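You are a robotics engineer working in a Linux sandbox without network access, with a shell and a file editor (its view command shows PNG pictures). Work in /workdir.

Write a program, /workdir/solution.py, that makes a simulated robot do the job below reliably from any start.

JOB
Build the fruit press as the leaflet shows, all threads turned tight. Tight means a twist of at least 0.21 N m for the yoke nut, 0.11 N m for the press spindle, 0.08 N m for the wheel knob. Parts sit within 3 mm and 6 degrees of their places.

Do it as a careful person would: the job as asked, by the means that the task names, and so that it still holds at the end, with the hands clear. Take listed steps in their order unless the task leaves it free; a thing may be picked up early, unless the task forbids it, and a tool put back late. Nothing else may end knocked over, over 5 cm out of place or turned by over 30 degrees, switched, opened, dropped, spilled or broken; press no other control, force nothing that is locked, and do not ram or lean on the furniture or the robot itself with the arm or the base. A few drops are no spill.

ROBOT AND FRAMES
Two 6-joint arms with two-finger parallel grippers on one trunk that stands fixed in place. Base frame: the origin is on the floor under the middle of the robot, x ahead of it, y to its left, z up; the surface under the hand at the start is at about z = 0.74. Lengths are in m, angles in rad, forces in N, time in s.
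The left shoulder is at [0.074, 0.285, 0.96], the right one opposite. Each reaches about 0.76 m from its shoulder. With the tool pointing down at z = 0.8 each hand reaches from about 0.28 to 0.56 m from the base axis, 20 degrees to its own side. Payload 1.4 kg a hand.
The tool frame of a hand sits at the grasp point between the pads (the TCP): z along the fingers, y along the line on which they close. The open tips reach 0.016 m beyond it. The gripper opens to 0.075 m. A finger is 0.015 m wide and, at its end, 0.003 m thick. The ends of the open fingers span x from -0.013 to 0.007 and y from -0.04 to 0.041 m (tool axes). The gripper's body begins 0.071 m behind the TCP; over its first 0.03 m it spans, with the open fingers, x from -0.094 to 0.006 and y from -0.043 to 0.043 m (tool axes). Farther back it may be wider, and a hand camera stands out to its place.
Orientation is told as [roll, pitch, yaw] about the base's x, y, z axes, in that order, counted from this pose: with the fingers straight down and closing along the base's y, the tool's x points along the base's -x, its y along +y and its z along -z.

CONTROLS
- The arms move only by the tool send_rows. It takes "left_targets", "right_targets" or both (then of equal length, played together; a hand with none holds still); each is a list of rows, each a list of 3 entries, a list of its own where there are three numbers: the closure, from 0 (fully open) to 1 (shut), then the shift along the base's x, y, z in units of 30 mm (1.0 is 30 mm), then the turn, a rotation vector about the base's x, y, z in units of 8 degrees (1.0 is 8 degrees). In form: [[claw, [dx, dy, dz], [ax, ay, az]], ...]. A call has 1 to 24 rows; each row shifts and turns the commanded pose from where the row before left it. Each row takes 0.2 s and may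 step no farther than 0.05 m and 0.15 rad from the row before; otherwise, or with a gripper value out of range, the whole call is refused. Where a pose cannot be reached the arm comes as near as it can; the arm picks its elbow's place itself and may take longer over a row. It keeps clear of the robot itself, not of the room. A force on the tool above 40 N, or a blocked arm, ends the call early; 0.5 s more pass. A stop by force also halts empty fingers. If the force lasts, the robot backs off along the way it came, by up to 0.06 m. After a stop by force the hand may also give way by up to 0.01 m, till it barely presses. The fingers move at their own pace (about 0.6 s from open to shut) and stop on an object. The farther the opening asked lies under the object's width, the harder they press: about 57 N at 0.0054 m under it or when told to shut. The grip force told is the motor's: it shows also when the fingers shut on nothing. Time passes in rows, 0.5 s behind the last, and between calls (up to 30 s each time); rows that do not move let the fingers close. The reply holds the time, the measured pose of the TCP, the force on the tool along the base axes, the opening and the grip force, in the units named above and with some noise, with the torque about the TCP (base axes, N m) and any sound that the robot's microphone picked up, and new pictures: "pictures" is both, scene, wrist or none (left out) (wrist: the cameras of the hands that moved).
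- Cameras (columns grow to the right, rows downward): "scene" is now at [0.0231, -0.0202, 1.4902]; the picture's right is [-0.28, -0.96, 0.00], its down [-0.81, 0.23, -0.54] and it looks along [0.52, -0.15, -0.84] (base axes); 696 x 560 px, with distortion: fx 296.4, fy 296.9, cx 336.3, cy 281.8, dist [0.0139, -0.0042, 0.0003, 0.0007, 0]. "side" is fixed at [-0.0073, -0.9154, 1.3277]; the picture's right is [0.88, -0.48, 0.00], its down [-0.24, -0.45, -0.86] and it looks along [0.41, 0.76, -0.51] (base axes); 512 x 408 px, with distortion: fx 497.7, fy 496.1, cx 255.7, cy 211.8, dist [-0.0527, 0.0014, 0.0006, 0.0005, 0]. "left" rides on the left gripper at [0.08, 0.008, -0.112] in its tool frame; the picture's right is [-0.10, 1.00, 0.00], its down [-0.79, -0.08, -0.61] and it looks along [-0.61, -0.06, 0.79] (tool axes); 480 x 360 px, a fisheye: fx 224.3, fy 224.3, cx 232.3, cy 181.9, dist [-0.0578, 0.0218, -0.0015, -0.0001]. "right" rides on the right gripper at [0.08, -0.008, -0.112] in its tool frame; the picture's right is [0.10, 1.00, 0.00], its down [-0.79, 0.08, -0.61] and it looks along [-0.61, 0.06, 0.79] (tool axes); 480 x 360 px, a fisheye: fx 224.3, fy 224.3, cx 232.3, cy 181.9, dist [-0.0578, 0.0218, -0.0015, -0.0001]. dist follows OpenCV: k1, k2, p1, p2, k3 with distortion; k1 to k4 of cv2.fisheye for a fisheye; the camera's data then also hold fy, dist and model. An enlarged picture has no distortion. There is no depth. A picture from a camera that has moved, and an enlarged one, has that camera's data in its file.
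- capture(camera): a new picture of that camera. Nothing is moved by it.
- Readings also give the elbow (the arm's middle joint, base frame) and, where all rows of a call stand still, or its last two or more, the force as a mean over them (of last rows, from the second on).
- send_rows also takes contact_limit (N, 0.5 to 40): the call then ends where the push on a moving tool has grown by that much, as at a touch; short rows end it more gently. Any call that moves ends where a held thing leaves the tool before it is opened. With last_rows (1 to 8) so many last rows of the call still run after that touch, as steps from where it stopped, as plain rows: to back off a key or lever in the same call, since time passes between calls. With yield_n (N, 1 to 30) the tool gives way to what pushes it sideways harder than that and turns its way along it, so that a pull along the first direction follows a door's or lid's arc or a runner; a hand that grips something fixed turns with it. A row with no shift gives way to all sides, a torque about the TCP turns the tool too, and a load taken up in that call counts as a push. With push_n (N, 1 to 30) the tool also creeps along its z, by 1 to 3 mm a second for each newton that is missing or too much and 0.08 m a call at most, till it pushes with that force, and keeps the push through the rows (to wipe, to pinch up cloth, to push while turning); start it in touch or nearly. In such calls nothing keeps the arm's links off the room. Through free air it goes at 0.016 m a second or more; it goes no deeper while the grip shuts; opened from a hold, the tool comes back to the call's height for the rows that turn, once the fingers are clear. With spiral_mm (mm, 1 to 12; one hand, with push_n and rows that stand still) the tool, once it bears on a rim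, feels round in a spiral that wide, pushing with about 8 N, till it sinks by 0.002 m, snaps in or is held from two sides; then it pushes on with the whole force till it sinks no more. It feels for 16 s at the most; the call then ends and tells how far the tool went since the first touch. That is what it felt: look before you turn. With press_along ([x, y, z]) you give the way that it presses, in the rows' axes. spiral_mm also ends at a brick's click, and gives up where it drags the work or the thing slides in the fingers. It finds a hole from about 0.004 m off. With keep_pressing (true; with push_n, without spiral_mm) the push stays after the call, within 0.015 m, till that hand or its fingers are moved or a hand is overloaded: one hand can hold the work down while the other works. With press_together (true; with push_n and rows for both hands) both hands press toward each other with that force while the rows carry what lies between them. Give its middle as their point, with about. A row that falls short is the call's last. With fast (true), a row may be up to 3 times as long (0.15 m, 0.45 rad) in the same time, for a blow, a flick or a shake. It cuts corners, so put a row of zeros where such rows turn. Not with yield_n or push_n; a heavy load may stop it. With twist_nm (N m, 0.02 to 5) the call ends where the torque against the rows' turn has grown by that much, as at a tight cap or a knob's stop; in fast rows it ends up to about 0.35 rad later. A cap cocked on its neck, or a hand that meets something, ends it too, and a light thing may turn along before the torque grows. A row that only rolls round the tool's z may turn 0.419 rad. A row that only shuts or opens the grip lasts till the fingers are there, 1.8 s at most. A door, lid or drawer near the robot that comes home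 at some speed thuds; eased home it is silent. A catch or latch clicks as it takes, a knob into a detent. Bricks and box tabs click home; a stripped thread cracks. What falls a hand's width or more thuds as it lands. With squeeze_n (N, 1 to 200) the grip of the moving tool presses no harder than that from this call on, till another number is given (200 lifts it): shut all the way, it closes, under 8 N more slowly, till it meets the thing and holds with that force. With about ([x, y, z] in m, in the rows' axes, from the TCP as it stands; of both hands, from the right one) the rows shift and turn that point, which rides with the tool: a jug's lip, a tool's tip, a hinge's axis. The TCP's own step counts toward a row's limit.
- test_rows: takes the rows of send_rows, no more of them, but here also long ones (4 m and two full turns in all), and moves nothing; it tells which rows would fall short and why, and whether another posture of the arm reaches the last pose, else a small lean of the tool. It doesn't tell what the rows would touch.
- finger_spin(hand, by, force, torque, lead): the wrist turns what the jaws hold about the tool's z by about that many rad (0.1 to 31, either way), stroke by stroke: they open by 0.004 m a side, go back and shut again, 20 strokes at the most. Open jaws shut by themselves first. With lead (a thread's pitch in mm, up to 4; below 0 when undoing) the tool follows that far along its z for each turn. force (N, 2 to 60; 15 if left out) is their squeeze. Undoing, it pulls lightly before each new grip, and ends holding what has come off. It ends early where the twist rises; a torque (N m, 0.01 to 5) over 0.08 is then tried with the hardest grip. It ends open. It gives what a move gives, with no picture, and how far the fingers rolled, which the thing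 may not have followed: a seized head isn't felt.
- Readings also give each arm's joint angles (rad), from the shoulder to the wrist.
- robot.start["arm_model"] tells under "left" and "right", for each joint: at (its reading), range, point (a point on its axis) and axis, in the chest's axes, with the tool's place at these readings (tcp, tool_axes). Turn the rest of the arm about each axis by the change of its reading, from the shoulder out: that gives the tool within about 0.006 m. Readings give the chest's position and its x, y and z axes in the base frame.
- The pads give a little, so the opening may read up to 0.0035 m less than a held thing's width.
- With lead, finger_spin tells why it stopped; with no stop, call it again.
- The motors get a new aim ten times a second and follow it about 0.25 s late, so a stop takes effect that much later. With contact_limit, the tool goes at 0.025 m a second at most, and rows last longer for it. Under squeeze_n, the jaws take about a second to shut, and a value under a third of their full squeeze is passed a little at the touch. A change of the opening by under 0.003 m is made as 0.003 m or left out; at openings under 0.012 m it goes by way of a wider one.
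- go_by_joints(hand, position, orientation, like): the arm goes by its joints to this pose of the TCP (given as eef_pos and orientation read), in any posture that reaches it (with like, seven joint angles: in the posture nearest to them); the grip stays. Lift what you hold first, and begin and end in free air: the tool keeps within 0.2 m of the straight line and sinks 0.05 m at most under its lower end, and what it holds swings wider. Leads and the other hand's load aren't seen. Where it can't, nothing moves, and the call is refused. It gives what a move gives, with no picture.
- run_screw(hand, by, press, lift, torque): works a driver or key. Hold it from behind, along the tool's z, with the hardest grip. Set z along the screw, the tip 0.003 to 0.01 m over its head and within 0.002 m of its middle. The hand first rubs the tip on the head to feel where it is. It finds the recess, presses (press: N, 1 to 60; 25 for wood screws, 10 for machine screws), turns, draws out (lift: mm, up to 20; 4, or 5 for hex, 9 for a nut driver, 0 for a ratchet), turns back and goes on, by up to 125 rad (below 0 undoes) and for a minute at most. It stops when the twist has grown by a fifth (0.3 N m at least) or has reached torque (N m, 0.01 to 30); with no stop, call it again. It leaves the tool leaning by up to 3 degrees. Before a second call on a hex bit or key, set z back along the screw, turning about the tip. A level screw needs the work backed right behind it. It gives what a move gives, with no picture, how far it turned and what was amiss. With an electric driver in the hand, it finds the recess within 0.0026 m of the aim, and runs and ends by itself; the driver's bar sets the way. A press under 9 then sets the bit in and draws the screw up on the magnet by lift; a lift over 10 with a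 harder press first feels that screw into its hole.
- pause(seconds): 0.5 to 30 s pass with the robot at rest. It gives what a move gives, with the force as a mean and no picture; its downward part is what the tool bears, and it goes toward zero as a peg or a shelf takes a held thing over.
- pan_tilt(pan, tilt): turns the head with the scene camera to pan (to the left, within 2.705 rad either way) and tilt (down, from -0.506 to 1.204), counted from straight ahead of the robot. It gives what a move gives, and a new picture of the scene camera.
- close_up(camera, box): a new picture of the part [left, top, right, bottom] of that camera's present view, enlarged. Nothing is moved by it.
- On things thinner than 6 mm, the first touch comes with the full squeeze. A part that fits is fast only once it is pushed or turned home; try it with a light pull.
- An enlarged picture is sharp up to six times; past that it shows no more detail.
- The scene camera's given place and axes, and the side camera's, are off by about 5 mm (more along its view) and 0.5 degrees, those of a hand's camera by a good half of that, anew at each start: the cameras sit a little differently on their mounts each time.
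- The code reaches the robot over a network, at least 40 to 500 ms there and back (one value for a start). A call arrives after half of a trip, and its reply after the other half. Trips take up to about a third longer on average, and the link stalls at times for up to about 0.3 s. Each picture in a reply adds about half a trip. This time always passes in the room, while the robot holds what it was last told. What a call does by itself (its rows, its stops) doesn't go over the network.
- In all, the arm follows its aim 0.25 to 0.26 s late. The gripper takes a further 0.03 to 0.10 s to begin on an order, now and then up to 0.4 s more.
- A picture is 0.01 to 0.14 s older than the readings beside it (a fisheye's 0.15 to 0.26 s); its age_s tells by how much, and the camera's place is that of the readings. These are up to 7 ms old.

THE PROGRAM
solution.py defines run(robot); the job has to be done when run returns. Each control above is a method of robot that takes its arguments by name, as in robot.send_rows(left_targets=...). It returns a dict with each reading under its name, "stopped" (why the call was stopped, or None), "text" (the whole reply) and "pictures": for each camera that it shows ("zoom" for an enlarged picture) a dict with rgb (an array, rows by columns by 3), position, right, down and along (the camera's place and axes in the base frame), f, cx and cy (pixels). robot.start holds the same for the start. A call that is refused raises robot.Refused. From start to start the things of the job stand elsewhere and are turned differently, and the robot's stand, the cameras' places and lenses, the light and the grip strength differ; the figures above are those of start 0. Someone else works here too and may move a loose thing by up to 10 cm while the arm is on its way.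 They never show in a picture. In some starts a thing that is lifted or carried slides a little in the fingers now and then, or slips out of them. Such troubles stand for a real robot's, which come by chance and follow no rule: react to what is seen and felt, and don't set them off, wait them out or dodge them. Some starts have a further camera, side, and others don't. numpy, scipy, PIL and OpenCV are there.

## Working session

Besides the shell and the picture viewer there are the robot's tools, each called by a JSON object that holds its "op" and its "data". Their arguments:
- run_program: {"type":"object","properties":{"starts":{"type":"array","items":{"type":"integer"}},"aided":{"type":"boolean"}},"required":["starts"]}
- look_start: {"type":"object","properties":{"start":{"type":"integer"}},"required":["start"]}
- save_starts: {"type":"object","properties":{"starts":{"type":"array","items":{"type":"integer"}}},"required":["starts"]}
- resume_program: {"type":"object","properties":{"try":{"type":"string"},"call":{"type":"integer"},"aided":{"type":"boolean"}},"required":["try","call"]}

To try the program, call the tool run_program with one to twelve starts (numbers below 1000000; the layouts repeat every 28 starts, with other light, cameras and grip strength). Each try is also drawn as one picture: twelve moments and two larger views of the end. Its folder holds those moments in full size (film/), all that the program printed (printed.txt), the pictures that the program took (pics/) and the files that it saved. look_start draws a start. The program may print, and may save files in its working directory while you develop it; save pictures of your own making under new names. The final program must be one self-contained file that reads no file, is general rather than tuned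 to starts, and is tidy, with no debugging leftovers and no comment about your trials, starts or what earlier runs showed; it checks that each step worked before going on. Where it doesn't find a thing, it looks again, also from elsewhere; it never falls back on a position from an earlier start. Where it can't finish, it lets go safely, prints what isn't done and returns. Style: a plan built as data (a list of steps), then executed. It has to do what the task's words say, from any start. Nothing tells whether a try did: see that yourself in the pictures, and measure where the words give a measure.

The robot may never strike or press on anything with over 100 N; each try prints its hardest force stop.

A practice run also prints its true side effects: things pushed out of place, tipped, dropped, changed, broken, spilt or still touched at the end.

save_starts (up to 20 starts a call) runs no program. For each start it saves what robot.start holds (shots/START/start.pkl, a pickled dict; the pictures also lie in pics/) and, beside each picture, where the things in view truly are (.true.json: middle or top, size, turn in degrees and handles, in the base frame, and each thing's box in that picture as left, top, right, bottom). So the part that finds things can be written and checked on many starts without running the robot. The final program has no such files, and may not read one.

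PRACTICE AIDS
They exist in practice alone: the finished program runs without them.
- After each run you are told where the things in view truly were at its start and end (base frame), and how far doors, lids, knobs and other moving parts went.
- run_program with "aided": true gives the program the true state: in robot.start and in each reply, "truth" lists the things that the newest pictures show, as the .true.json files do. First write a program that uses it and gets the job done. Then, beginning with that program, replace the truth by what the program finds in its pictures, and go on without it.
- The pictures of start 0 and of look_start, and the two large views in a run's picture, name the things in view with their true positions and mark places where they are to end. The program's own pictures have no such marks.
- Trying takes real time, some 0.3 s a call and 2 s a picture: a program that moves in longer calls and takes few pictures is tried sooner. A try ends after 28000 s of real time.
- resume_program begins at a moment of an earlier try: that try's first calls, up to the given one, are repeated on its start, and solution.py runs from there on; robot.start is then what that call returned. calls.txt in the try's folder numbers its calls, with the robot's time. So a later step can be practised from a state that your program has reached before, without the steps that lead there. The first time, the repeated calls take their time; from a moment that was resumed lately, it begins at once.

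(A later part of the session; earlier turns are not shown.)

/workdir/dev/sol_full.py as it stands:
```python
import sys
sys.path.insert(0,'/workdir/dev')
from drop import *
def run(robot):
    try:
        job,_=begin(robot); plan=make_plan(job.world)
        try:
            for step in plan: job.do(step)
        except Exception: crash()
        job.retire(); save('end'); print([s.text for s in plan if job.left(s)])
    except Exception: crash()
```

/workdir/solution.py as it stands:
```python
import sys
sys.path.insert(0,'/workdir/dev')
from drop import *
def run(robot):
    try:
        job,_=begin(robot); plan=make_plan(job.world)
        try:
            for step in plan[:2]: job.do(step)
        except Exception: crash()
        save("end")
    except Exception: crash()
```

```bash
cd /workdir; cat src/f_world.py src/g_head.py
```

```text
# ---------------------------------------------------------------- what is where

def doubt(shift_mm, turn_deg):
    return np.r_[np.broadcast_to(shift_mm, 3) * MM, np.broadcast_to(turn_deg, 3) * DEG]


LARGE = 0.045        # a thing of this radius is known by its edges alone
LEAST_DOUBT = doubt(0.25, 0.15)
ON_TABLE, FALLEN = doubt((2.5, 2.5, 0), (0, 0, 2)), doubt(4, 5)
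ROBOT = Item(Shape([prism(rectangle(250, 870), 740, 862, place=at(40), show='')]
                   + [prism(50, 862, 1000, place=at(60, side), show='') for side in (-300, 300)]), np.eye(4))
MAST = Shape([prism(100, 862, 1450)])


@dataclass(eq=False)
class Thing:
    name: str
    kind: Kind
    support: 'Thing' = None     # what it rests on; None for the table
    local: np.ndarray = None    # its pose there; None while it is held or not found
    slack: np.ndarray = None    # how freely it lies there
    doubt: np.ndarray = None    # how far its pose may be off
    sighting: Item = None       # how it fitted the last picture
    tight: bool = False
    bound: 'Place' = None       # where it was last taken to
    trace: np.ndarray = None    # the point near which it last got lost
    sought: tuple = ()          # the points near which it was sought in vain
    astray: bool = False        # whether no hand has set it down since

    @property
    def shown(self):
        return self.sighting is not None and self.sighting.fits

    @property
    def absent(self):
        item = self.sighting
        return item is not None and item.seen >= 12 and (item.match < 0.35 or item.weakest < 0.22)

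    @property
    def pose(self):
        return self.support.pose @ self.local if self.support else self.local

    @property
    def stack(self):
        """From what lies on the table up to the thing itself."""
        return (self.support.stack if self.support else []) + [self]

    @property
    def located(self):
        return all(thing.local is not None for thing in self.stack)

    @property
    def middle(self):
        return apply(self.pose, self.kind.shape.centre)

    def put(self, T, support, slack):
        self.support, self.local = support, inv(support.pose) @ T if support else T
        self.slack = self.doubt = slack

    def lose(self, trace):
        self.support, self.local, self.trace, self.sought, self.astray = None, None, trace, (), True

    def forget_turn(self):
        self.doubt = np.r_[self.doubt[:5], 45 * DEG * bool(self.kind.looks)]

    def loosen(self, share):
        self.doubt = np.maximum(self.doubt, share * self.slack)

    def freedom(self):
        doubts = self.doubt.copy()
        upright = tilt_of(self.pose) < 20 * DEG
        if upright and (not self.kind.looks or doubts[5] > 20 * DEG):
            doubts[5] = 0
        return Freedom(self.pose if upright else pose(self.middle), np.diag(doubts)[:, doubts > 0])


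@dataclass
class Guess:
    """Where a thing may be, and how well that agrees with the pictures that show the place."""
    pose: np.ndarray
    rest: np.ndarray
    doubts: np.ndarray
    views: list
    match: float
    score: float


def spread_about(shape, T, doubts):
    return Freedom(pose(apply(T, shape.centre)), np.diag(doubts)[:, doubts > 0])


class Terrain:
    """The height of whatever stands on and around the table, as seen from straight above."""
    CORNER, CELLS, UNIT = np.array([-0.2, -0.95]), (1200, 1800), 0.25 * MM

    def __init__(self, floor, placed):
        self.heights, self.widened = floor.copy(), {}
        for shape, T in placed:
            for solid in shape.solids:
                corners = (apply(T, solid.skin)[:, :2] - self.CORNER) / MM
                low = np.maximum(corners.min(0).astype(int) - 1, 0)
                high = np.minimum(corners.max(0).astype(int) + 3, self.CELLS)
                x, y = np.meshgrid(*(self.CORNER[k] + np.arange(low[k], high[k]) * MM for k in (0, 1)), indexing='ij')
                patch = self.heights[low[0]:high[0], low[1]:high[1]]
                patch[:] = np.maximum(patch, (solid.heights(T, x, y) - TABLE_Z) / self.UNIT)

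    def above(self, points, margin):
        """How far the points lie above the highest thing within the margin (mm) around them."""
        cell = 1 if margin <= 8 else 3 if margin <= 20 else 6
        if margin not in self.widened:
            coarse = cv2.dilate(self.heights, np.ones((cell, cell)))[::cell, ::cell]
            across = 2 * int(round(margin / cell)) + 1
            self.widened[margin] = cv2.dilate(coarse, cv2.getStructuringElement(cv2.MORPH_ELLIPSE, (across, across)))
        heights = self.widened[margin]
        index = np.clip((points[..., :2] - self.CORNER) / (cell * MM) + 0.5, 0, np.array(heights.shape) - 1).astype(int)
        return points[..., 2] - TABLE_Z - heights[index[..., 0], index[..., 1]] * self.UNIT

    def clear(self, points, margin, below=None):
        return self.above(points, margin).min() > (margin if below is None else below) * MM


class World:
    """The things of the job, and the room around them."""

    def __init__(self):
        self.base, self.rack, self.holder = Thing('press base', BASE), Thing('rack', RACK), Thing('holder', HOLDER)
        self.staves = [Thing(f'stave {k + 1}', STAVE, self.rack, slot, doubt((0.5, 2, 0), (0.5, 1, 1)), np.zeros(6))
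                       for k, slot in enumerate(RACK_SLOTS)]
        self.spindle = Thing('spindle', SPINDLE, self.holder, at(z=HOLDER_FLOOR),
                             doubt((0.7, 0.7, 0.4), 2), doubt((0.3, 0.3, 0), (1, 1, 45)))
        self.sieve, self.hoop, self.block = Thing('sieve', SIEVE), Thing('hoop', HOOP), Thing('press block', BLOCK)
        self.cap, self.yoke, self.wheel = Thing('thrust cap', CAP), Thing('yoke', YOKE), Thing('hand wheel', WHEEL)
        self.nuts, self.knob = [Thing('first nut', NUT), Thing('second nut', NUT)], Thing('knob', KNOB)
        self.things = [self.base, self.rack, self.sieve, self.hoop, self.block, self.yoke, self.holder, self.wheel,
                       self.cap, *self.nuts, self.knob, self.spindle, *self.staves]
        self.floor = np.zeros(Terrain.CELLS, np.int16)
        self.table = self.spare = None

    def located(self, but=()):
        return [thing for thing in self.things if thing.located and not set(thing.stack) & set(but)]

    def missing(self):
        return [thing for thing in self.things if thing.local is None]

    def homes(self, thing):
        """The places that are made to keep a thing of this kind."""
        if thing.kind is STAVE:
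            return [Place(self.rack, slot, ((16 * MM, MM),)) for slot in RACK_SLOTS]
        return [Place(self.holder, at(z=HOLDER_FLOOR), ((26 * MM, 0.6 * MM),))] if thing.kind is SPINDLE else []

    def suspect_elsewhere(self, thing):
        """After a vain search for a lost thing: the next is where it was bound for, or far from where it was sought."""
        if thing.trace is not None:
            thing.sought += (thing.trace,)
            spots = [seat.entry[:3, 3] for seat in self.seats(thing) if seat is thing.bound]
            thing.trace = max(spots + [other.middle for other in self.located()],
                              key=lambda spot: min(0.15, *(norm((spot - trace)[:2]) for trace in thing.sought)))

    def seats(self, thing):
        """The places into which a thing may have dropped."""
        return [place for place in self.homes(thing) + [thing.bound] if place and place.support and place.support.located]

    def terrain(self, but=(), more=(), walls=True):
        return Terrain(self.floor * walls, [(thing.kind.shape, thing.pose) for thing in self.located(but)] + list(more))

    def buried(self, thing):
        """Whether a thing is lost, or has fallen and lies under another."""
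        return not thing.located or thing.astray and not self.terrain([thing]).clear(
            apply(thing.pose, thing.kind.shape.skin), 0, -12)

    def read_room(self, view):
        """Finds the table; what stands behind its last visible part counts as a wall."""
        cell = 5
        x, y = np.meshgrid(*(Terrain.CORNER[k] + np.arange(2, Terrain.CELLS[k], cell) * MM for k in (0, 1)),
                           indexing='ij')
        points, eye = np.c_[x.ravel(), y.ravel(), np.full(x.size, TABLE_Z + MM)], view.pose[:3, 3]
        pixels, palette = view.project(points), view.palette
        shows = ((palette.mask(['table']) > 0.25) & (palette.light > -0.9)).astype(np.uint8)
        columns, rows = np.clip(pixels, 0, view.size - 1).round().astype(int).T
        bare = cv2.morphologyEx(shows, cv2.MORPH_OPEN, np.ones((3, 3)))[rows, columns] & view.inside(pixels)
        bare &= ~hidden(points, eye, [ROBOT]) & (points[:, 0] > 0.1)
        covered = hidden(points, eye, [Item(thing.kind.shape, thing.pose) for thing in self.located()])
        covered = cv2.dilate(covered.reshape(x.shape).astype(np.uint8), np.ones((5, 5)))
        labels = cv2.connectedComponents(cv2.morphologyEx(bare.reshape(x.shape) | covered, cv2.MORPH_OPEN,
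                                                          np.ones((5, 5))), connectivity=4)[1].ravel()
        table = labels == np.bincount(labels[labels > 0]).argmax()
        away = norm(points[:, :2] - eye[:2], axis=1)
        sector = np.degrees(np.arctan2(points[:, 1] - eye[1], points[:, 0] - eye[0])).round().astype(int) % 360
        farthest = np.zeros(360)
        np.maximum.at(farthest, sector[table], away[table])
        beyond = (away > farthest[sector] + 0.005) & (farthest[sector] > 0)
        walls = np.kron(beyond.reshape(x.shape), np.ones((cell, cell))) * 0.6 / Terrain.UNIT
        self.floor = Terrain(walls.astype(np.int16), [(ROBOT.shape, ROBOT.pose), (MAST, ROBOT.pose)]).heights
        self.table = points[table] - UP * MM
        if self.located():
            planes = ConvexHull(np.vstack([apply(thing.pose, thing.kind.shape.skin[::5])[:, :2]
                                           for thing in self.located()])).equations
            table &= (points[:, :2] @ planes[:, :2].T + planes[:, 2]).max(1) < 0.05
            self.spare = cv2.distanceTransform(table.reshape(x.shape).astype(np.uint8), cv2.DIST_L2, 5) * cell * MM

    def room_around(self, points):
        """How much safe table there is around the points."""
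        index = np.clip((points[..., :2] - Terrain.CORNER) / (5 * MM), 0, np.array(self.spare.shape) - 1).astype(int)
        return self.spare[index[..., 0], index[..., 1]]

    def in_view(self, view, but=()):
        def shows(thing):
            toward = thing.middle - view.pose[:3, 3]
            return (toward @ view.pose[:3, 2] > -thing.kind.shape.radius
                    and view.inside(view.project(apply(thing.pose, thing.kind.shape.skin[::7]))).any())
        return [thing for thing in self.located(but) if shows(thing)]

    def screens(self, view, but=()):
        return [*(Item(thing.kind.shape, thing.pose) for thing in self.in_view(view, but)), *view.screens, ROBOT]

    def fit(self, view, camera, wanted=()):
        """Fits the camera and the things in view to a picture, and takes over what fitted well.

        The wanted things are searched for one by one if need be. Gives the fit, or None where nothing fitted."""
        things, screens = self.in_view(view), [*view.screens, ROBOT]
        for thing in self.things:
            thing.sighting = None
        if not things:
            return None
        free = {below: below.freedom() for thing in things for below in thing.stack}
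        items = {thing: Item(thing.kind.shape, thing.pose, tuple(free[below] for below in thing.stack))
                 for thing in things}

        def fit_of(some, after=None):
            others = [Item(thing.kind.shape, thing.pose) for thing in things if thing not in some]
            return Fit(view, [items[thing] for thing in some], camera, screens + others, after)

        def fitting():
            return [thing for thing in things if items[thing].fits]
        rigid = Fit(view, [Item(thing.kind.shape, thing.pose) for thing in things], camera, screens).search()
        fit = fit_of(things).start_from(rigid).refine((6, 3.5, 2))
        fit = fit_of(fitting()).start_from(fit).refine((3, 2)) if fitting() else None
        for thing in wanted:
            if thing in things and items[thing].seen >= 12 and thing not in fitting():
                alone = fit_of([thing], fit).search()
                fit = alone if thing in fitting() else fit
        moves = {}
        for thing, item in items.items():
            thing.sighting = item
        for thing in {below for thing in fitting() for below in thing.stack}:
            moves[thing] = inv(thing.pose) @ fit.moved(free[thing]) @ thing.pose
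        for thing, move in moves.items():
            left = np.sqrt(free[thing].spread ** 2 @ np.diag(fit.covariance)[fit.columns[free[thing]]])
            thing.local = thing.local @ move
            thing.doubt = np.where(left > 0, np.maximum(left, np.minimum(LEAST_DOUBT, thing.doubt)), thing.doubt)
        return fit

    def group(self, thing):
        """The shape and the colours of a thing with all that rests on it."""
        def relative(other):
            return np.eye(4) if other is thing else relative(other.support) @ other.local
        members = [other for other in self.things if thing in other.stack
                   and all(link.local is not None for link in other.stack[len(thing.stack):])]
        if len(members) == 1:
            return thing.kind.shape, thing.kind.colours, thing.kind.looks
        return (Shape([solid.moved(relative(other)) for other in members for solid in other.kind.shape.solids]),
                {colour for other in members for colour in other.kind.colours}, 1)

    @staticmethod
    def best_of(view, shape, poses, screens, doubts):
        """Fits a shape at each of the poses; gives the best item, with its fitted pose."""
        items = [Item(shape, T, (spread_about(shape, T, doubts),)) for T in poses]
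        for item in items:
            fit = Fit(view, [item], None, screens)
            item.pose = (fit.search(2, 2000) if shape.radius > 0.1 else fit.refine((6, 4, 2.5))).pose_of(item)
        return max(items, key=lambda item: item.match)

    def find_turn(self, thing, view):
        """Tries a thing at all its turns in a picture that shows it from near by."""
        poses, doubts = [thing.pose @ alias for alias in (at(), *thing.kind.aliases)], np.r_[thing.doubt[:5], 5 * DEG]
        item = self.best_of(view, thing.kind.shape, poses, self.screens(view, [thing]), doubts)
        if item.fits:
            thing.put(item.pose, thing.support, doubts)

    def find_side(self, thing, view):
        """Tries a thing both ways up in a picture that shows it from near by, and not edge on."""
        sight_line = apply(inv(thing.pose), view.pose[:3, 3])
        if abs(sight_line[2]) < 0.4 * norm(sight_line):
            return
        shape, screens, items = thing.kind.shape, self.screens(view, [thing]), []
        for T in (thing.pose, thing.pose @ pose(UP * shape.height, rx(np.pi))):
            items.append(Item(shape, T, (spread_about(shape, T, np.maximum(thing.slack, ON_TABLE)),)))
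            items[-1].pose = Fit(view, items[-1:], None, screens).search().pose_of(items[-1])
        same, other = (item.seen * (item.match - 0.3) for item in items)
        if items[1].fits and other > 1.1 * same:
            thing.put(items[1].pose, None, thing.slack)
            thing.sighting = items[1]

    def unexplained(self, view, colours):
        """A mask without the known things of these colours."""
        mask = np.ones(view.size[::-1], np.uint8)
        for thing in self.in_view(view):
            for solid in thing.kind.shape.solids if thing.kind.colours[0] in colours else ():
                pixels = view.project(apply(thing.pose, solid.skin))
                if solid.hole is None and view.inside(pixels).any():
                    cv2.fillConvexPoly(mask, cv2.convexHull(pixels.astype(np.int32)), 0)
        return mask

    def guesses(self, thing, view, mask, terrain):
        """Likely poses of a thing in a picture: each with how it rests there, and how far it may be off."""
        shape, _, looks = self.group(thing)
        places, level = ground_grid(0.008), doubt((3, 3, 0), (0, 0, 4))
        places = places[KDTree(self.table).query(places, distance_upper_bound=0.2)[0] < shape.radius + 0.02]
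        for colour in (mask, None) if shape.radius > LARGE else (mask,):
            for T in candidates(view, colour, shape, np.eye(4), looks, places[terrain.above(places, 6) > -MM]):
                yield T, np.eye(4), level
        if thing.trace is not None:
            for seat in self.seats(thing):
                yield seat.entry, np.eye(4), level
            places = places[norm(places[:, :2] - thing.trace[:2], axis=1) < 0.25]
            places = np.unique(np.vstack([places] + [places - np.outer(terrain.above(places, margin), UP)
                                                     for margin in (0, 8)]), axis=0)
            for R in (np.eye(3), *thing.kind.rests, *thing.kind.leans):
                for T in candidates(view, mask, shape, shape.lying(R), looks if abs(R[2, 2]) > 0.99 else 1, places, 6):
                    yield T, shape.lying(R), FALLEN

    def find(self, thing, views):
        """Looks for a thing in pictures of the same scene; true where it is found. One that fell has to show in two."""
        shape, colours, _ = self.group(thing)
        masks = {view: view.palette.mask(colours) * self.unexplained(view, colours) for view in views}
        screens, terrain = {view: self.screens(view) for view in views}, self.terrain(walls=False)

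        def rated(T, rest, doubts, items):
            whole = {view: Fit(view, [Item(shape, T)]).count() for view in items}
            items = {view: item for view, item in items.items() if item.seen > max(20, 0.4 * whole[view])}
            skin = apply(T, shape.skin)
            if not items or np.mean(terrain.above(skin, 0) > -2 * MM - doubts[2]) < 0.85 or terrain.clear(skin, 3, 8):
                return None
            share = np.mean([colour_share(view, masks[view], shape, T, rest, screens[view]) for view in items])
            match = np.mean([(item.match + (item.weakest if doubts is FALLEN else item.match)) / 2
                             for item in items.values()]) + 0.06 * min(len(items) - 1, 2)
            strayed = 0 if thing.trace is None else max(0, norm(T[:2, 3] - thing.trace[:2]) - 0.15)
            score = match + 0.4 * share - 0.5 * strayed - 0.06 * bool(doubts[2])
            return Guess(T, rest, doubts, list(items), match, score) if share > 0.3 or shape.radius > LARGE and match > 0.7 else None

        def in_all(guess):
            order = guess.views + [view for view in views if view not in guess.views]
            free, fit = spread_about(shape, guess.pose, guess.doubts), None
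            for view in order:
                item = Item(shape, guess.pose, (free,))
                fit = Fit(view, [item], freedom(view.pose, 0.7, 0.1), screens[view], fit).search(2, 2000)
            items = {view: Item(shape, fit.pose_of(item)) for view in order}
            for view in order:
                Fit(view, [items[view]], freedom(view.pose, 0.7, 0.1), screens[view]).refine((3, 2.5))
            return rated(fit.pose_of(item), guess.rest, guess.doubts, items)

        guesses = []
        for view in views[-2:]:
            for T, rest, doubts in self.guesses(thing, view, masks[view], terrain):
                item = self.best_of(view, shape, [T], screens[view], doubts)
                guesses.append(rated(item.pose, rest, doubts, {view: item}))
        guesses = sorted(filter(None, guesses), key=lambda guess: -guess.score)
        if len(views) > 1:
            guesses = sorted(filter(None, map(in_all, guesses[:16])), key=lambda guess: -guess.score)
        best = next((guess for guess in guesses if guess.doubts is not FALLEN or len(guess.views) > 1), None)
        if not best or best.score < guesses[0].score - 0.1:
            return False
        view = best.views[0]
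        if thing.kind.aliases:
            poses = [best.pose @ alias for alias in (at(), *thing.kind.aliases)]
            item = self.best_of(view, shape, poses, screens[view], best.doubts)
            best.pose, best.match = item.pose, max(item.match, best.match)
        if best.match >= LEAST_MATCH[thing.kind]:
            self.set_at(thing, best.pose, FALLEN if best.doubts is FALLEN else ON_TABLE)
        return thing.located

    def set_at(self, thing, T, slack):
        """Takes it that a thing lies at about T: in a place that is made for it or on the bare table, if that is near."""
        for seat in self.seats(thing):
            if norm(T[:3, 3] - seat.entry[:3, 3]) < 5 * MM and tilt_of(T) < 6 * DEG:
                turn = yaw_of(inv(seat.entry) @ T)
                turn -= 0 if seat.thread else wrap(turn, 2 * np.pi / thing.kind.folds)
                thing.put(seat.entry @ at(R=rz(turn)), seat.support, seat.slack)
                return
        shape = thing.kind.shape
        turns = [R @ fold[:3, :3] for R in (np.eye(3), *thing.kind.rests) for fold in around(thing.kind.looks or 72, at())]
        R = max(turns, key=lambda R: R[2] @ T[2, :3])
        level = shifted(shape.lying(rz(yaw_of(T[:3, :3] @ R.T)) @ R), np.r_[apply(T, shape.centre)[:2], TABLE_Z])
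        if slack is FALLEN and norm(apply(level, shape.skin) - apply(T, shape.skin), axis=1).max() < 5 * MM:
            T, slack = level, ON_TABLE
        thing.put(T, None, slack)
        thing.loosen(3 * (slack is ON_TABLE))

    def find_missing(self, views):
        in_vain = set()
        for thing in self.missing():
            if thing.kind not in in_vain and not self.find(thing, views):
                in_vain.add(thing.kind)


# ---------------------------------------------------------------- the head camera

class Head:
    """Surveys the table. The arms have to be out of the way."""
    TILE = np.array([232, 187])      # px of the whole picture that one enlarged picture covers

    def __init__(self, robot, world):
        self.robot, self.world = robot, world
        self.error, self.doubt = np.eye(4), doubt(5, 0.5)

    def _view(self, picture):
        view = View(picture)
        view.pose = view.pose @ self.error
        return view

    def whole(self):
        return self._view(self.robot.capture(camera='scene')['pictures']['scene'])

    def enlarged(self, whole, points):
        """An enlarged picture that holds all these points."""
        pixels = whole.project(points)
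        low, high = np.maximum(pixels.min(0) - 8, 0), np.minimum(pixels.max(0) + 8, whole.size)
        counts = np.ceil((high - low) / (self.TILE - 4)).astype(int)
        first = np.clip((low + high - counts * (self.TILE - 4)) / 2, 0, None)
        corners = [np.minimum(first + np.array(index) * (self.TILE - 4), whole.size - self.TILE)
                   for index in np.ndindex(*counts)]
        return self._view(stitched([self.robot.close_up(camera='scene', box=np.r_[corner, corner + self.TILE].tolist())
                                    ['pictures']['zoom'] for corner in corners]))

    def align(self, view, wanted=()):
        """Fits the camera and the known things to a picture."""
        camera = Freedom(view.pose, np.diag(self.doubt))
        fit = self.world.fit(view, camera, wanted)
        if fit:
            aligned = fit.moved(camera) @ view.pose
            self.error, view.pose, self.doubt = self.error @ inv(view.pose) @ aligned, aligned, doubt(4, 0.4)

    def table_view(self, whole):
        table = self.world.table
        near = np.min([norm(table[:, :2] - SHOULDER[hand][:2], axis=1) for hand in HANDS], 0) < 0.76
        return self.enlarged(whole, table[near & (np.abs(table[:, 1]) < 0.7)])

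    def survey(self):
        """Finds the table and the things on it."""
        whole = self.whole()
        self.world.read_room(whole)
        view = self.table_view(whole)
        for _ in range(2):
            self.world.find_missing([view])
            self.align(view)
        whole.pose = view.pose
        self.world.read_room(whole)

    def check(self, suspects):
        """Looks at the table anew. Gives the picture, and the things that it does not show where they were."""
        world, view = self.world, self.table_view(self.whole())
        loose = [thing for thing in world.located() if thing.support in (None, world.rack)]
        for thing in loose:
            thing.loosen(1)
        self.align(view, [*loose, *suspects])
        gone = [thing for thing in loose if thing.absent] + [thing for thing in suspects if not thing.shown]
        return view, {next(link for link in thing.stack if link in gone) for thing in gone}
```

```bash
cd /workdir; cp dev/sol_full.py solution.py; rm -rf /tmp/src_040; cp -r src /tmp/src_040; df -h /workdir | tail -1
```

```text
/dev/vda        252G  8.2G   73G  11% /
```

{"op": "run_program", "data": {"starts": [39,93,98,102]}}

```text
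start 39: the program ran to its end; ended at 1890 s after 818 calls; force stops 0; side effects: none; picture: runs/040_start39/film.png
truly, at the start (base frame, m): press base middle [0.603, -0.13, 0.826], turned -92.0 degrees; sieve base middle [0.567, 0.084, 0.749], turned -103.0 degrees; beech stave middle [0.358, -0.34, 0.786], turned -4.0 degrees; beech stave middle [0.354, -0.395, 0.786], turned -4.0 degrees; beech stave middle [0.35, -0.45, 0.786], turned -4.0 degrees; beech stave middle [0.346, -0.505, 0.786], turned -4.0 degrees; beech stave middle [0.342, -0.56, 0.786], turned -4.0 degrees; beech stave middle [0.414, -0.344, 0.786], turned -4.0 degrees; beech stave middle [0.41, -0.399, 0.786], turned -4.0 degrees; beech stave middle [0.406, -0.454, 0.786], turned -4.0 degrees; beech stave middle [0.402, -0.509, 0.786], turned -4.0 degrees; beech stave middle [0.398, -0.564, 0.786], turned -4.0 degrees; top hoop middle [0.714, 0.063, 0.747], turned -109.0 degrees; press block middle [0.655, -0.385, 0.782], turned 81.0 degrees; thrust cap middle [0.431, -0.209, 0.748], turned -122.0 degrees; press yoke middle [0.472, -0.423, 0.752], turned -107.0 degrees
truly, at the end (base frame, m): press base middle [0.426, -0.165, 0.826], turned -92.0 degrees; sieve base middle [0.439, -0.167, 0.771], turned -128.0 degrees; beech stave middle [0.487, -0.153, 0.803], turned 16.0 degrees; beech stave middle [0.391, -0.18, 0.803], turned -164.0 degrees; beech stave middle [0.47, -0.127, 0.803], turned 52.0 degrees; beech stave middle [0.438, -0.217, 0.803], turned 88.0 degrees; beech stave middle [0.409, -0.206, 0.803], turned 52.0 degrees; beech stave middle [0.467, -0.208, 0.803], turned 124.0 degrees; beech stave middle [0.441, -0.117, 0.803], turned 88.0 degrees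; beech stave middle [0.486, -0.184, 0.803], turned 160.0 degrees; beech stave middle [0.393, -0.149, 0.803], turned 160.0 degrees; beech stave middle [0.412, -0.125, 0.803], turned 124.0 degrees; top hoop middle [0.44, -0.167, 0.836], turned -128.0 degrees; press block middle [0.44, -0.165, 0.807], turned 123.0 degrees; thrust cap middle [0.44, -0.165, 0.844], turned -82.0 degrees; press yoke middle [0.438, -0.166, 0.894], turned 88.0 degrees
[]

start 93: the program ran to its end; ended at 1602 s after 687 calls; force stops 0; side effects: none; picture: runs/040_start93/film.png
truly, at the start (base frame, m): press base middle [0.42, -0.18, 0.826], turned -109.0 degrees; sieve base middle [0.402, 0.053, 0.749], turned -109.0 degrees; beech stave middle [0.225, -0.325, 0.786], turned -19.0 degrees; beech stave middle [0.207, -0.377, 0.786], turned -19.0 degrees; beech stave middle [0.189, -0.429, 0.786], turned -19.0 degrees; beech stave middle [0.171, -0.481, 0.786], turned -19.0 degrees; beech stave middle [0.153, -0.533, 0.786], turned -19.0 degrees; beech stave middle [0.278, -0.343, 0.786], turned -19.0 degrees; beech stave middle [0.26, -0.395, 0.786], turned -19.0 degrees; beech stave middle [0.242, -0.447, 0.786], turned -19.0 degrees; beech stave middle [0.224, -0.499, 0.786], turned -19.0 degrees; beech stave middle [0.206, -0.551, 0.786], turned -19.0 degrees; top hoop middle [0.569, 0.062, 0.747], turned 18.0 degrees; press block middle [0.464, -0.404, 0.782], turned 91.0 degrees; thrust cap middle [0.252, -0.257, 0.748], turned -97.0 degrees; press yoke middle [0.328, -0.458, 0.752], turned -105.0 degrees
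truly, at the end (base frame, m): press base middle [0.41, -0.177, 0.826], turned -110.0 degrees; sieve base middle [0.421, -0.181, 0.771], turned -74.0 degrees; beech stave middle [0.379, -0.209, 0.803], turned 34.0 degrees; beech stave middle [0.404, -0.228, 0.803], turned 70.0 degrees; beech stave middle [0.47, -0.183, 0.803], turned 178.0 degrees; beech stave middle [0.434, -0.229, 0.803], turned 106.0 degrees; beech stave middle [0.46, -0.212, 0.803], turned 143.0 degrees; beech stave middle [0.462, -0.153, 0.803], turned -146.0 degrees; beech stave middle [0.371, -0.18, 0.803], turned 178.0 degrees; beech stave middle [0.381, -0.151, 0.803], turned 142.0 degrees; beech stave middle [0.438, -0.135, 0.803], turned 70.0 degrees; beech stave middle [0.407, -0.133, 0.803], turned 106.0 degrees; top hoop middle [0.421, -0.182, 0.836], turned -39.0 degrees; press block middle [0.421, -0.181, 0.807], turned 170.0 degrees; thrust cap middle [0.42, -0.181, 0.844], turned -64.0 degrees; press yoke middle [0.42, -0.182, 0.894], turned -110.0 degrees
[]

start 98: the program ran to its end; ended at 1416 s after 628 calls; force stops 0; side effects: none; picture: runs/040_start98/film.png
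truly, at the start (base frame, m): press base middle [0.47, -0.181, 0.826], turned -109.0 degrees; sieve base middle [0.496, 0.077, 0.749], turned -108.0 degrees; beech stave middle [0.254, -0.374, 0.786], turned -2.0 degrees; beech stave middle [0.252, -0.429, 0.786], turned -2.0 degrees; beech stave middle [0.251, -0.484, 0.786], turned -2.0 degrees; beech stave middle [0.249, -0.539, 0.786], turned -2.0 degrees; beech stave middle [0.248, -0.594, 0.786], turned -2.0 degrees; beech stave middle [0.31, -0.376, 0.786], turned -2.0 degrees; beech stave middle [0.308, -0.431, 0.786], turned -2.0 degrees; beech stave middle [0.307, -0.486, 0.786], turned -2.0 degrees; beech stave middle [0.305, -0.54, 0.786], turned -2.0 degrees; beech stave middle [0.304, -0.595, 0.786], turned -2.0 degrees; top hoop middle [0.617, -0.026, 0.747], turned -121.0 degrees; press block middle [0.544, -0.39, 0.782], turned -5.0 degrees; thrust cap middle [0.255, -0.302, 0.748], turned 174.0 degrees; press yoke middle [0.375, -0.47, 0.752], turned -95.0 degrees
truly, at the end (base frame, m): press base middle [0.422, -0.174, 0.826], turned -109.0 degrees; sieve base middle [0.434, -0.177, 0.771], turned -37.0 degrees; beech stave middle [0.384, -0.176, 0.803], turned 179.0 degrees; beech stave middle [0.417, -0.224, 0.803], turned 71.0 degrees; beech stave middle [0.483, -0.178, 0.803], turned -1.0 degrees; beech stave middle [0.45, -0.13, 0.803], turned 71.0 degrees; beech stave middle [0.42, -0.129, 0.803], turned 107.0 degrees; beech stave middle [0.475, -0.149, 0.803], turned 34.0 degrees; beech stave middle [0.393, -0.206, 0.803], turned -144.0 degrees; beech stave middle [0.448, -0.225, 0.803], turned 107.0 degrees; beech stave middle [0.473, -0.207, 0.803], turned 143.0 degrees; beech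 stave middle [0.394, -0.147, 0.803], turned 143.0 degrees; top hoop middle [0.432, -0.177, 0.836], turned 178.0 degrees; press block middle [0.434, -0.176, 0.807], turned 73.0 degrees; thrust cap middle [0.433, -0.177, 0.844], turned -110.0 degrees; press yoke middle [0.433, -0.178, 0.894], turned 71.0 degrees
[]

start 102: the program ran to its end; ended at 1273 s after 615 calls; force stops 0; side effects: none; picture: runs/040_start102/film.png
truly, at the start (base frame, m): press base middle [0.469, -0.177, 0.826], turned -104.0 degrees; sieve base middle [0.48, 0.072, 0.749], turned -86.0 degrees; beech stave middle [0.273, -0.339, 0.786], turned -15.0 degrees; beech stave middle [0.259, -0.392, 0.786], turned -15.0 degrees; beech stave middle [0.244, -0.445, 0.786], turned -15.0 degrees; beech stave middle [0.23, -0.498, 0.786], turned -15.0 degrees; beech stave middle [0.216, -0.551, 0.786], turned -15.0 degrees; beech stave middle [0.327, -0.353, 0.786], turned -15.0 degrees; beech stave middle [0.313, -0.406, 0.786], turned -15.0 degrees; beech stave middle [0.298, -0.459, 0.786], turned -15.0 degrees; beech stave middle [0.284, -0.512, 0.786], turned -15.0 degrees; beech stave middle [0.27, -0.565, 0.786], turned -15.0 degrees; top hoop middle [0.586, -0.004, 0.747], turned -109.0 degrees; press block middle [0.56, -0.442, 0.782], turned 34.0 degrees; thrust cap middle [0.301, -0.244, 0.748], turned -103.0 degrees; press yoke middle [0.365, -0.471, 0.752], turned -99.0 degrees
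truly, at the end (base frame, m): press base middle [0.413, -0.18, 0.826], turned -103.0 degrees; sieve base middle [0.426, -0.183, 0.771], turned 5.0 degrees; beech stave middle [0.388, -0.216, 0.803], turned 41.0 degrees; beech stave middle [0.437, -0.134, 0.803], turned 77.0 degrees; beech stave middle [0.376, -0.187, 0.803], turned -175.0 degrees; beech stave middle [0.468, -0.209, 0.803], turned 149.0 degrees; beech stave middle [0.406, -0.137, 0.803], turned 113.0 degrees; beech stave middle [0.446, -0.229, 0.803], turned -67.0 degrees; beech stave middle [0.476, -0.179, 0.803], turned 5.0 degrees; beech stave middle [0.414, -0.231, 0.803], turned 77.0 degrees; beech stave middle [0.464, -0.149, 0.803], turned 41.0 degrees; beech stave middle [0.383, -0.157, 0.803], turned 149.0 degrees; top hoop middle [0.425, -0.183, 0.836], turned -32.0 degrees; press block middle [0.426, -0.182, 0.807], turned 57.0 degrees; thrust cap middle [0.425, -0.182, 0.844], turned 176.0 degrees; press yoke middle [0.424, -0.183, 0.894], turned 77.0 degrees
[]
```

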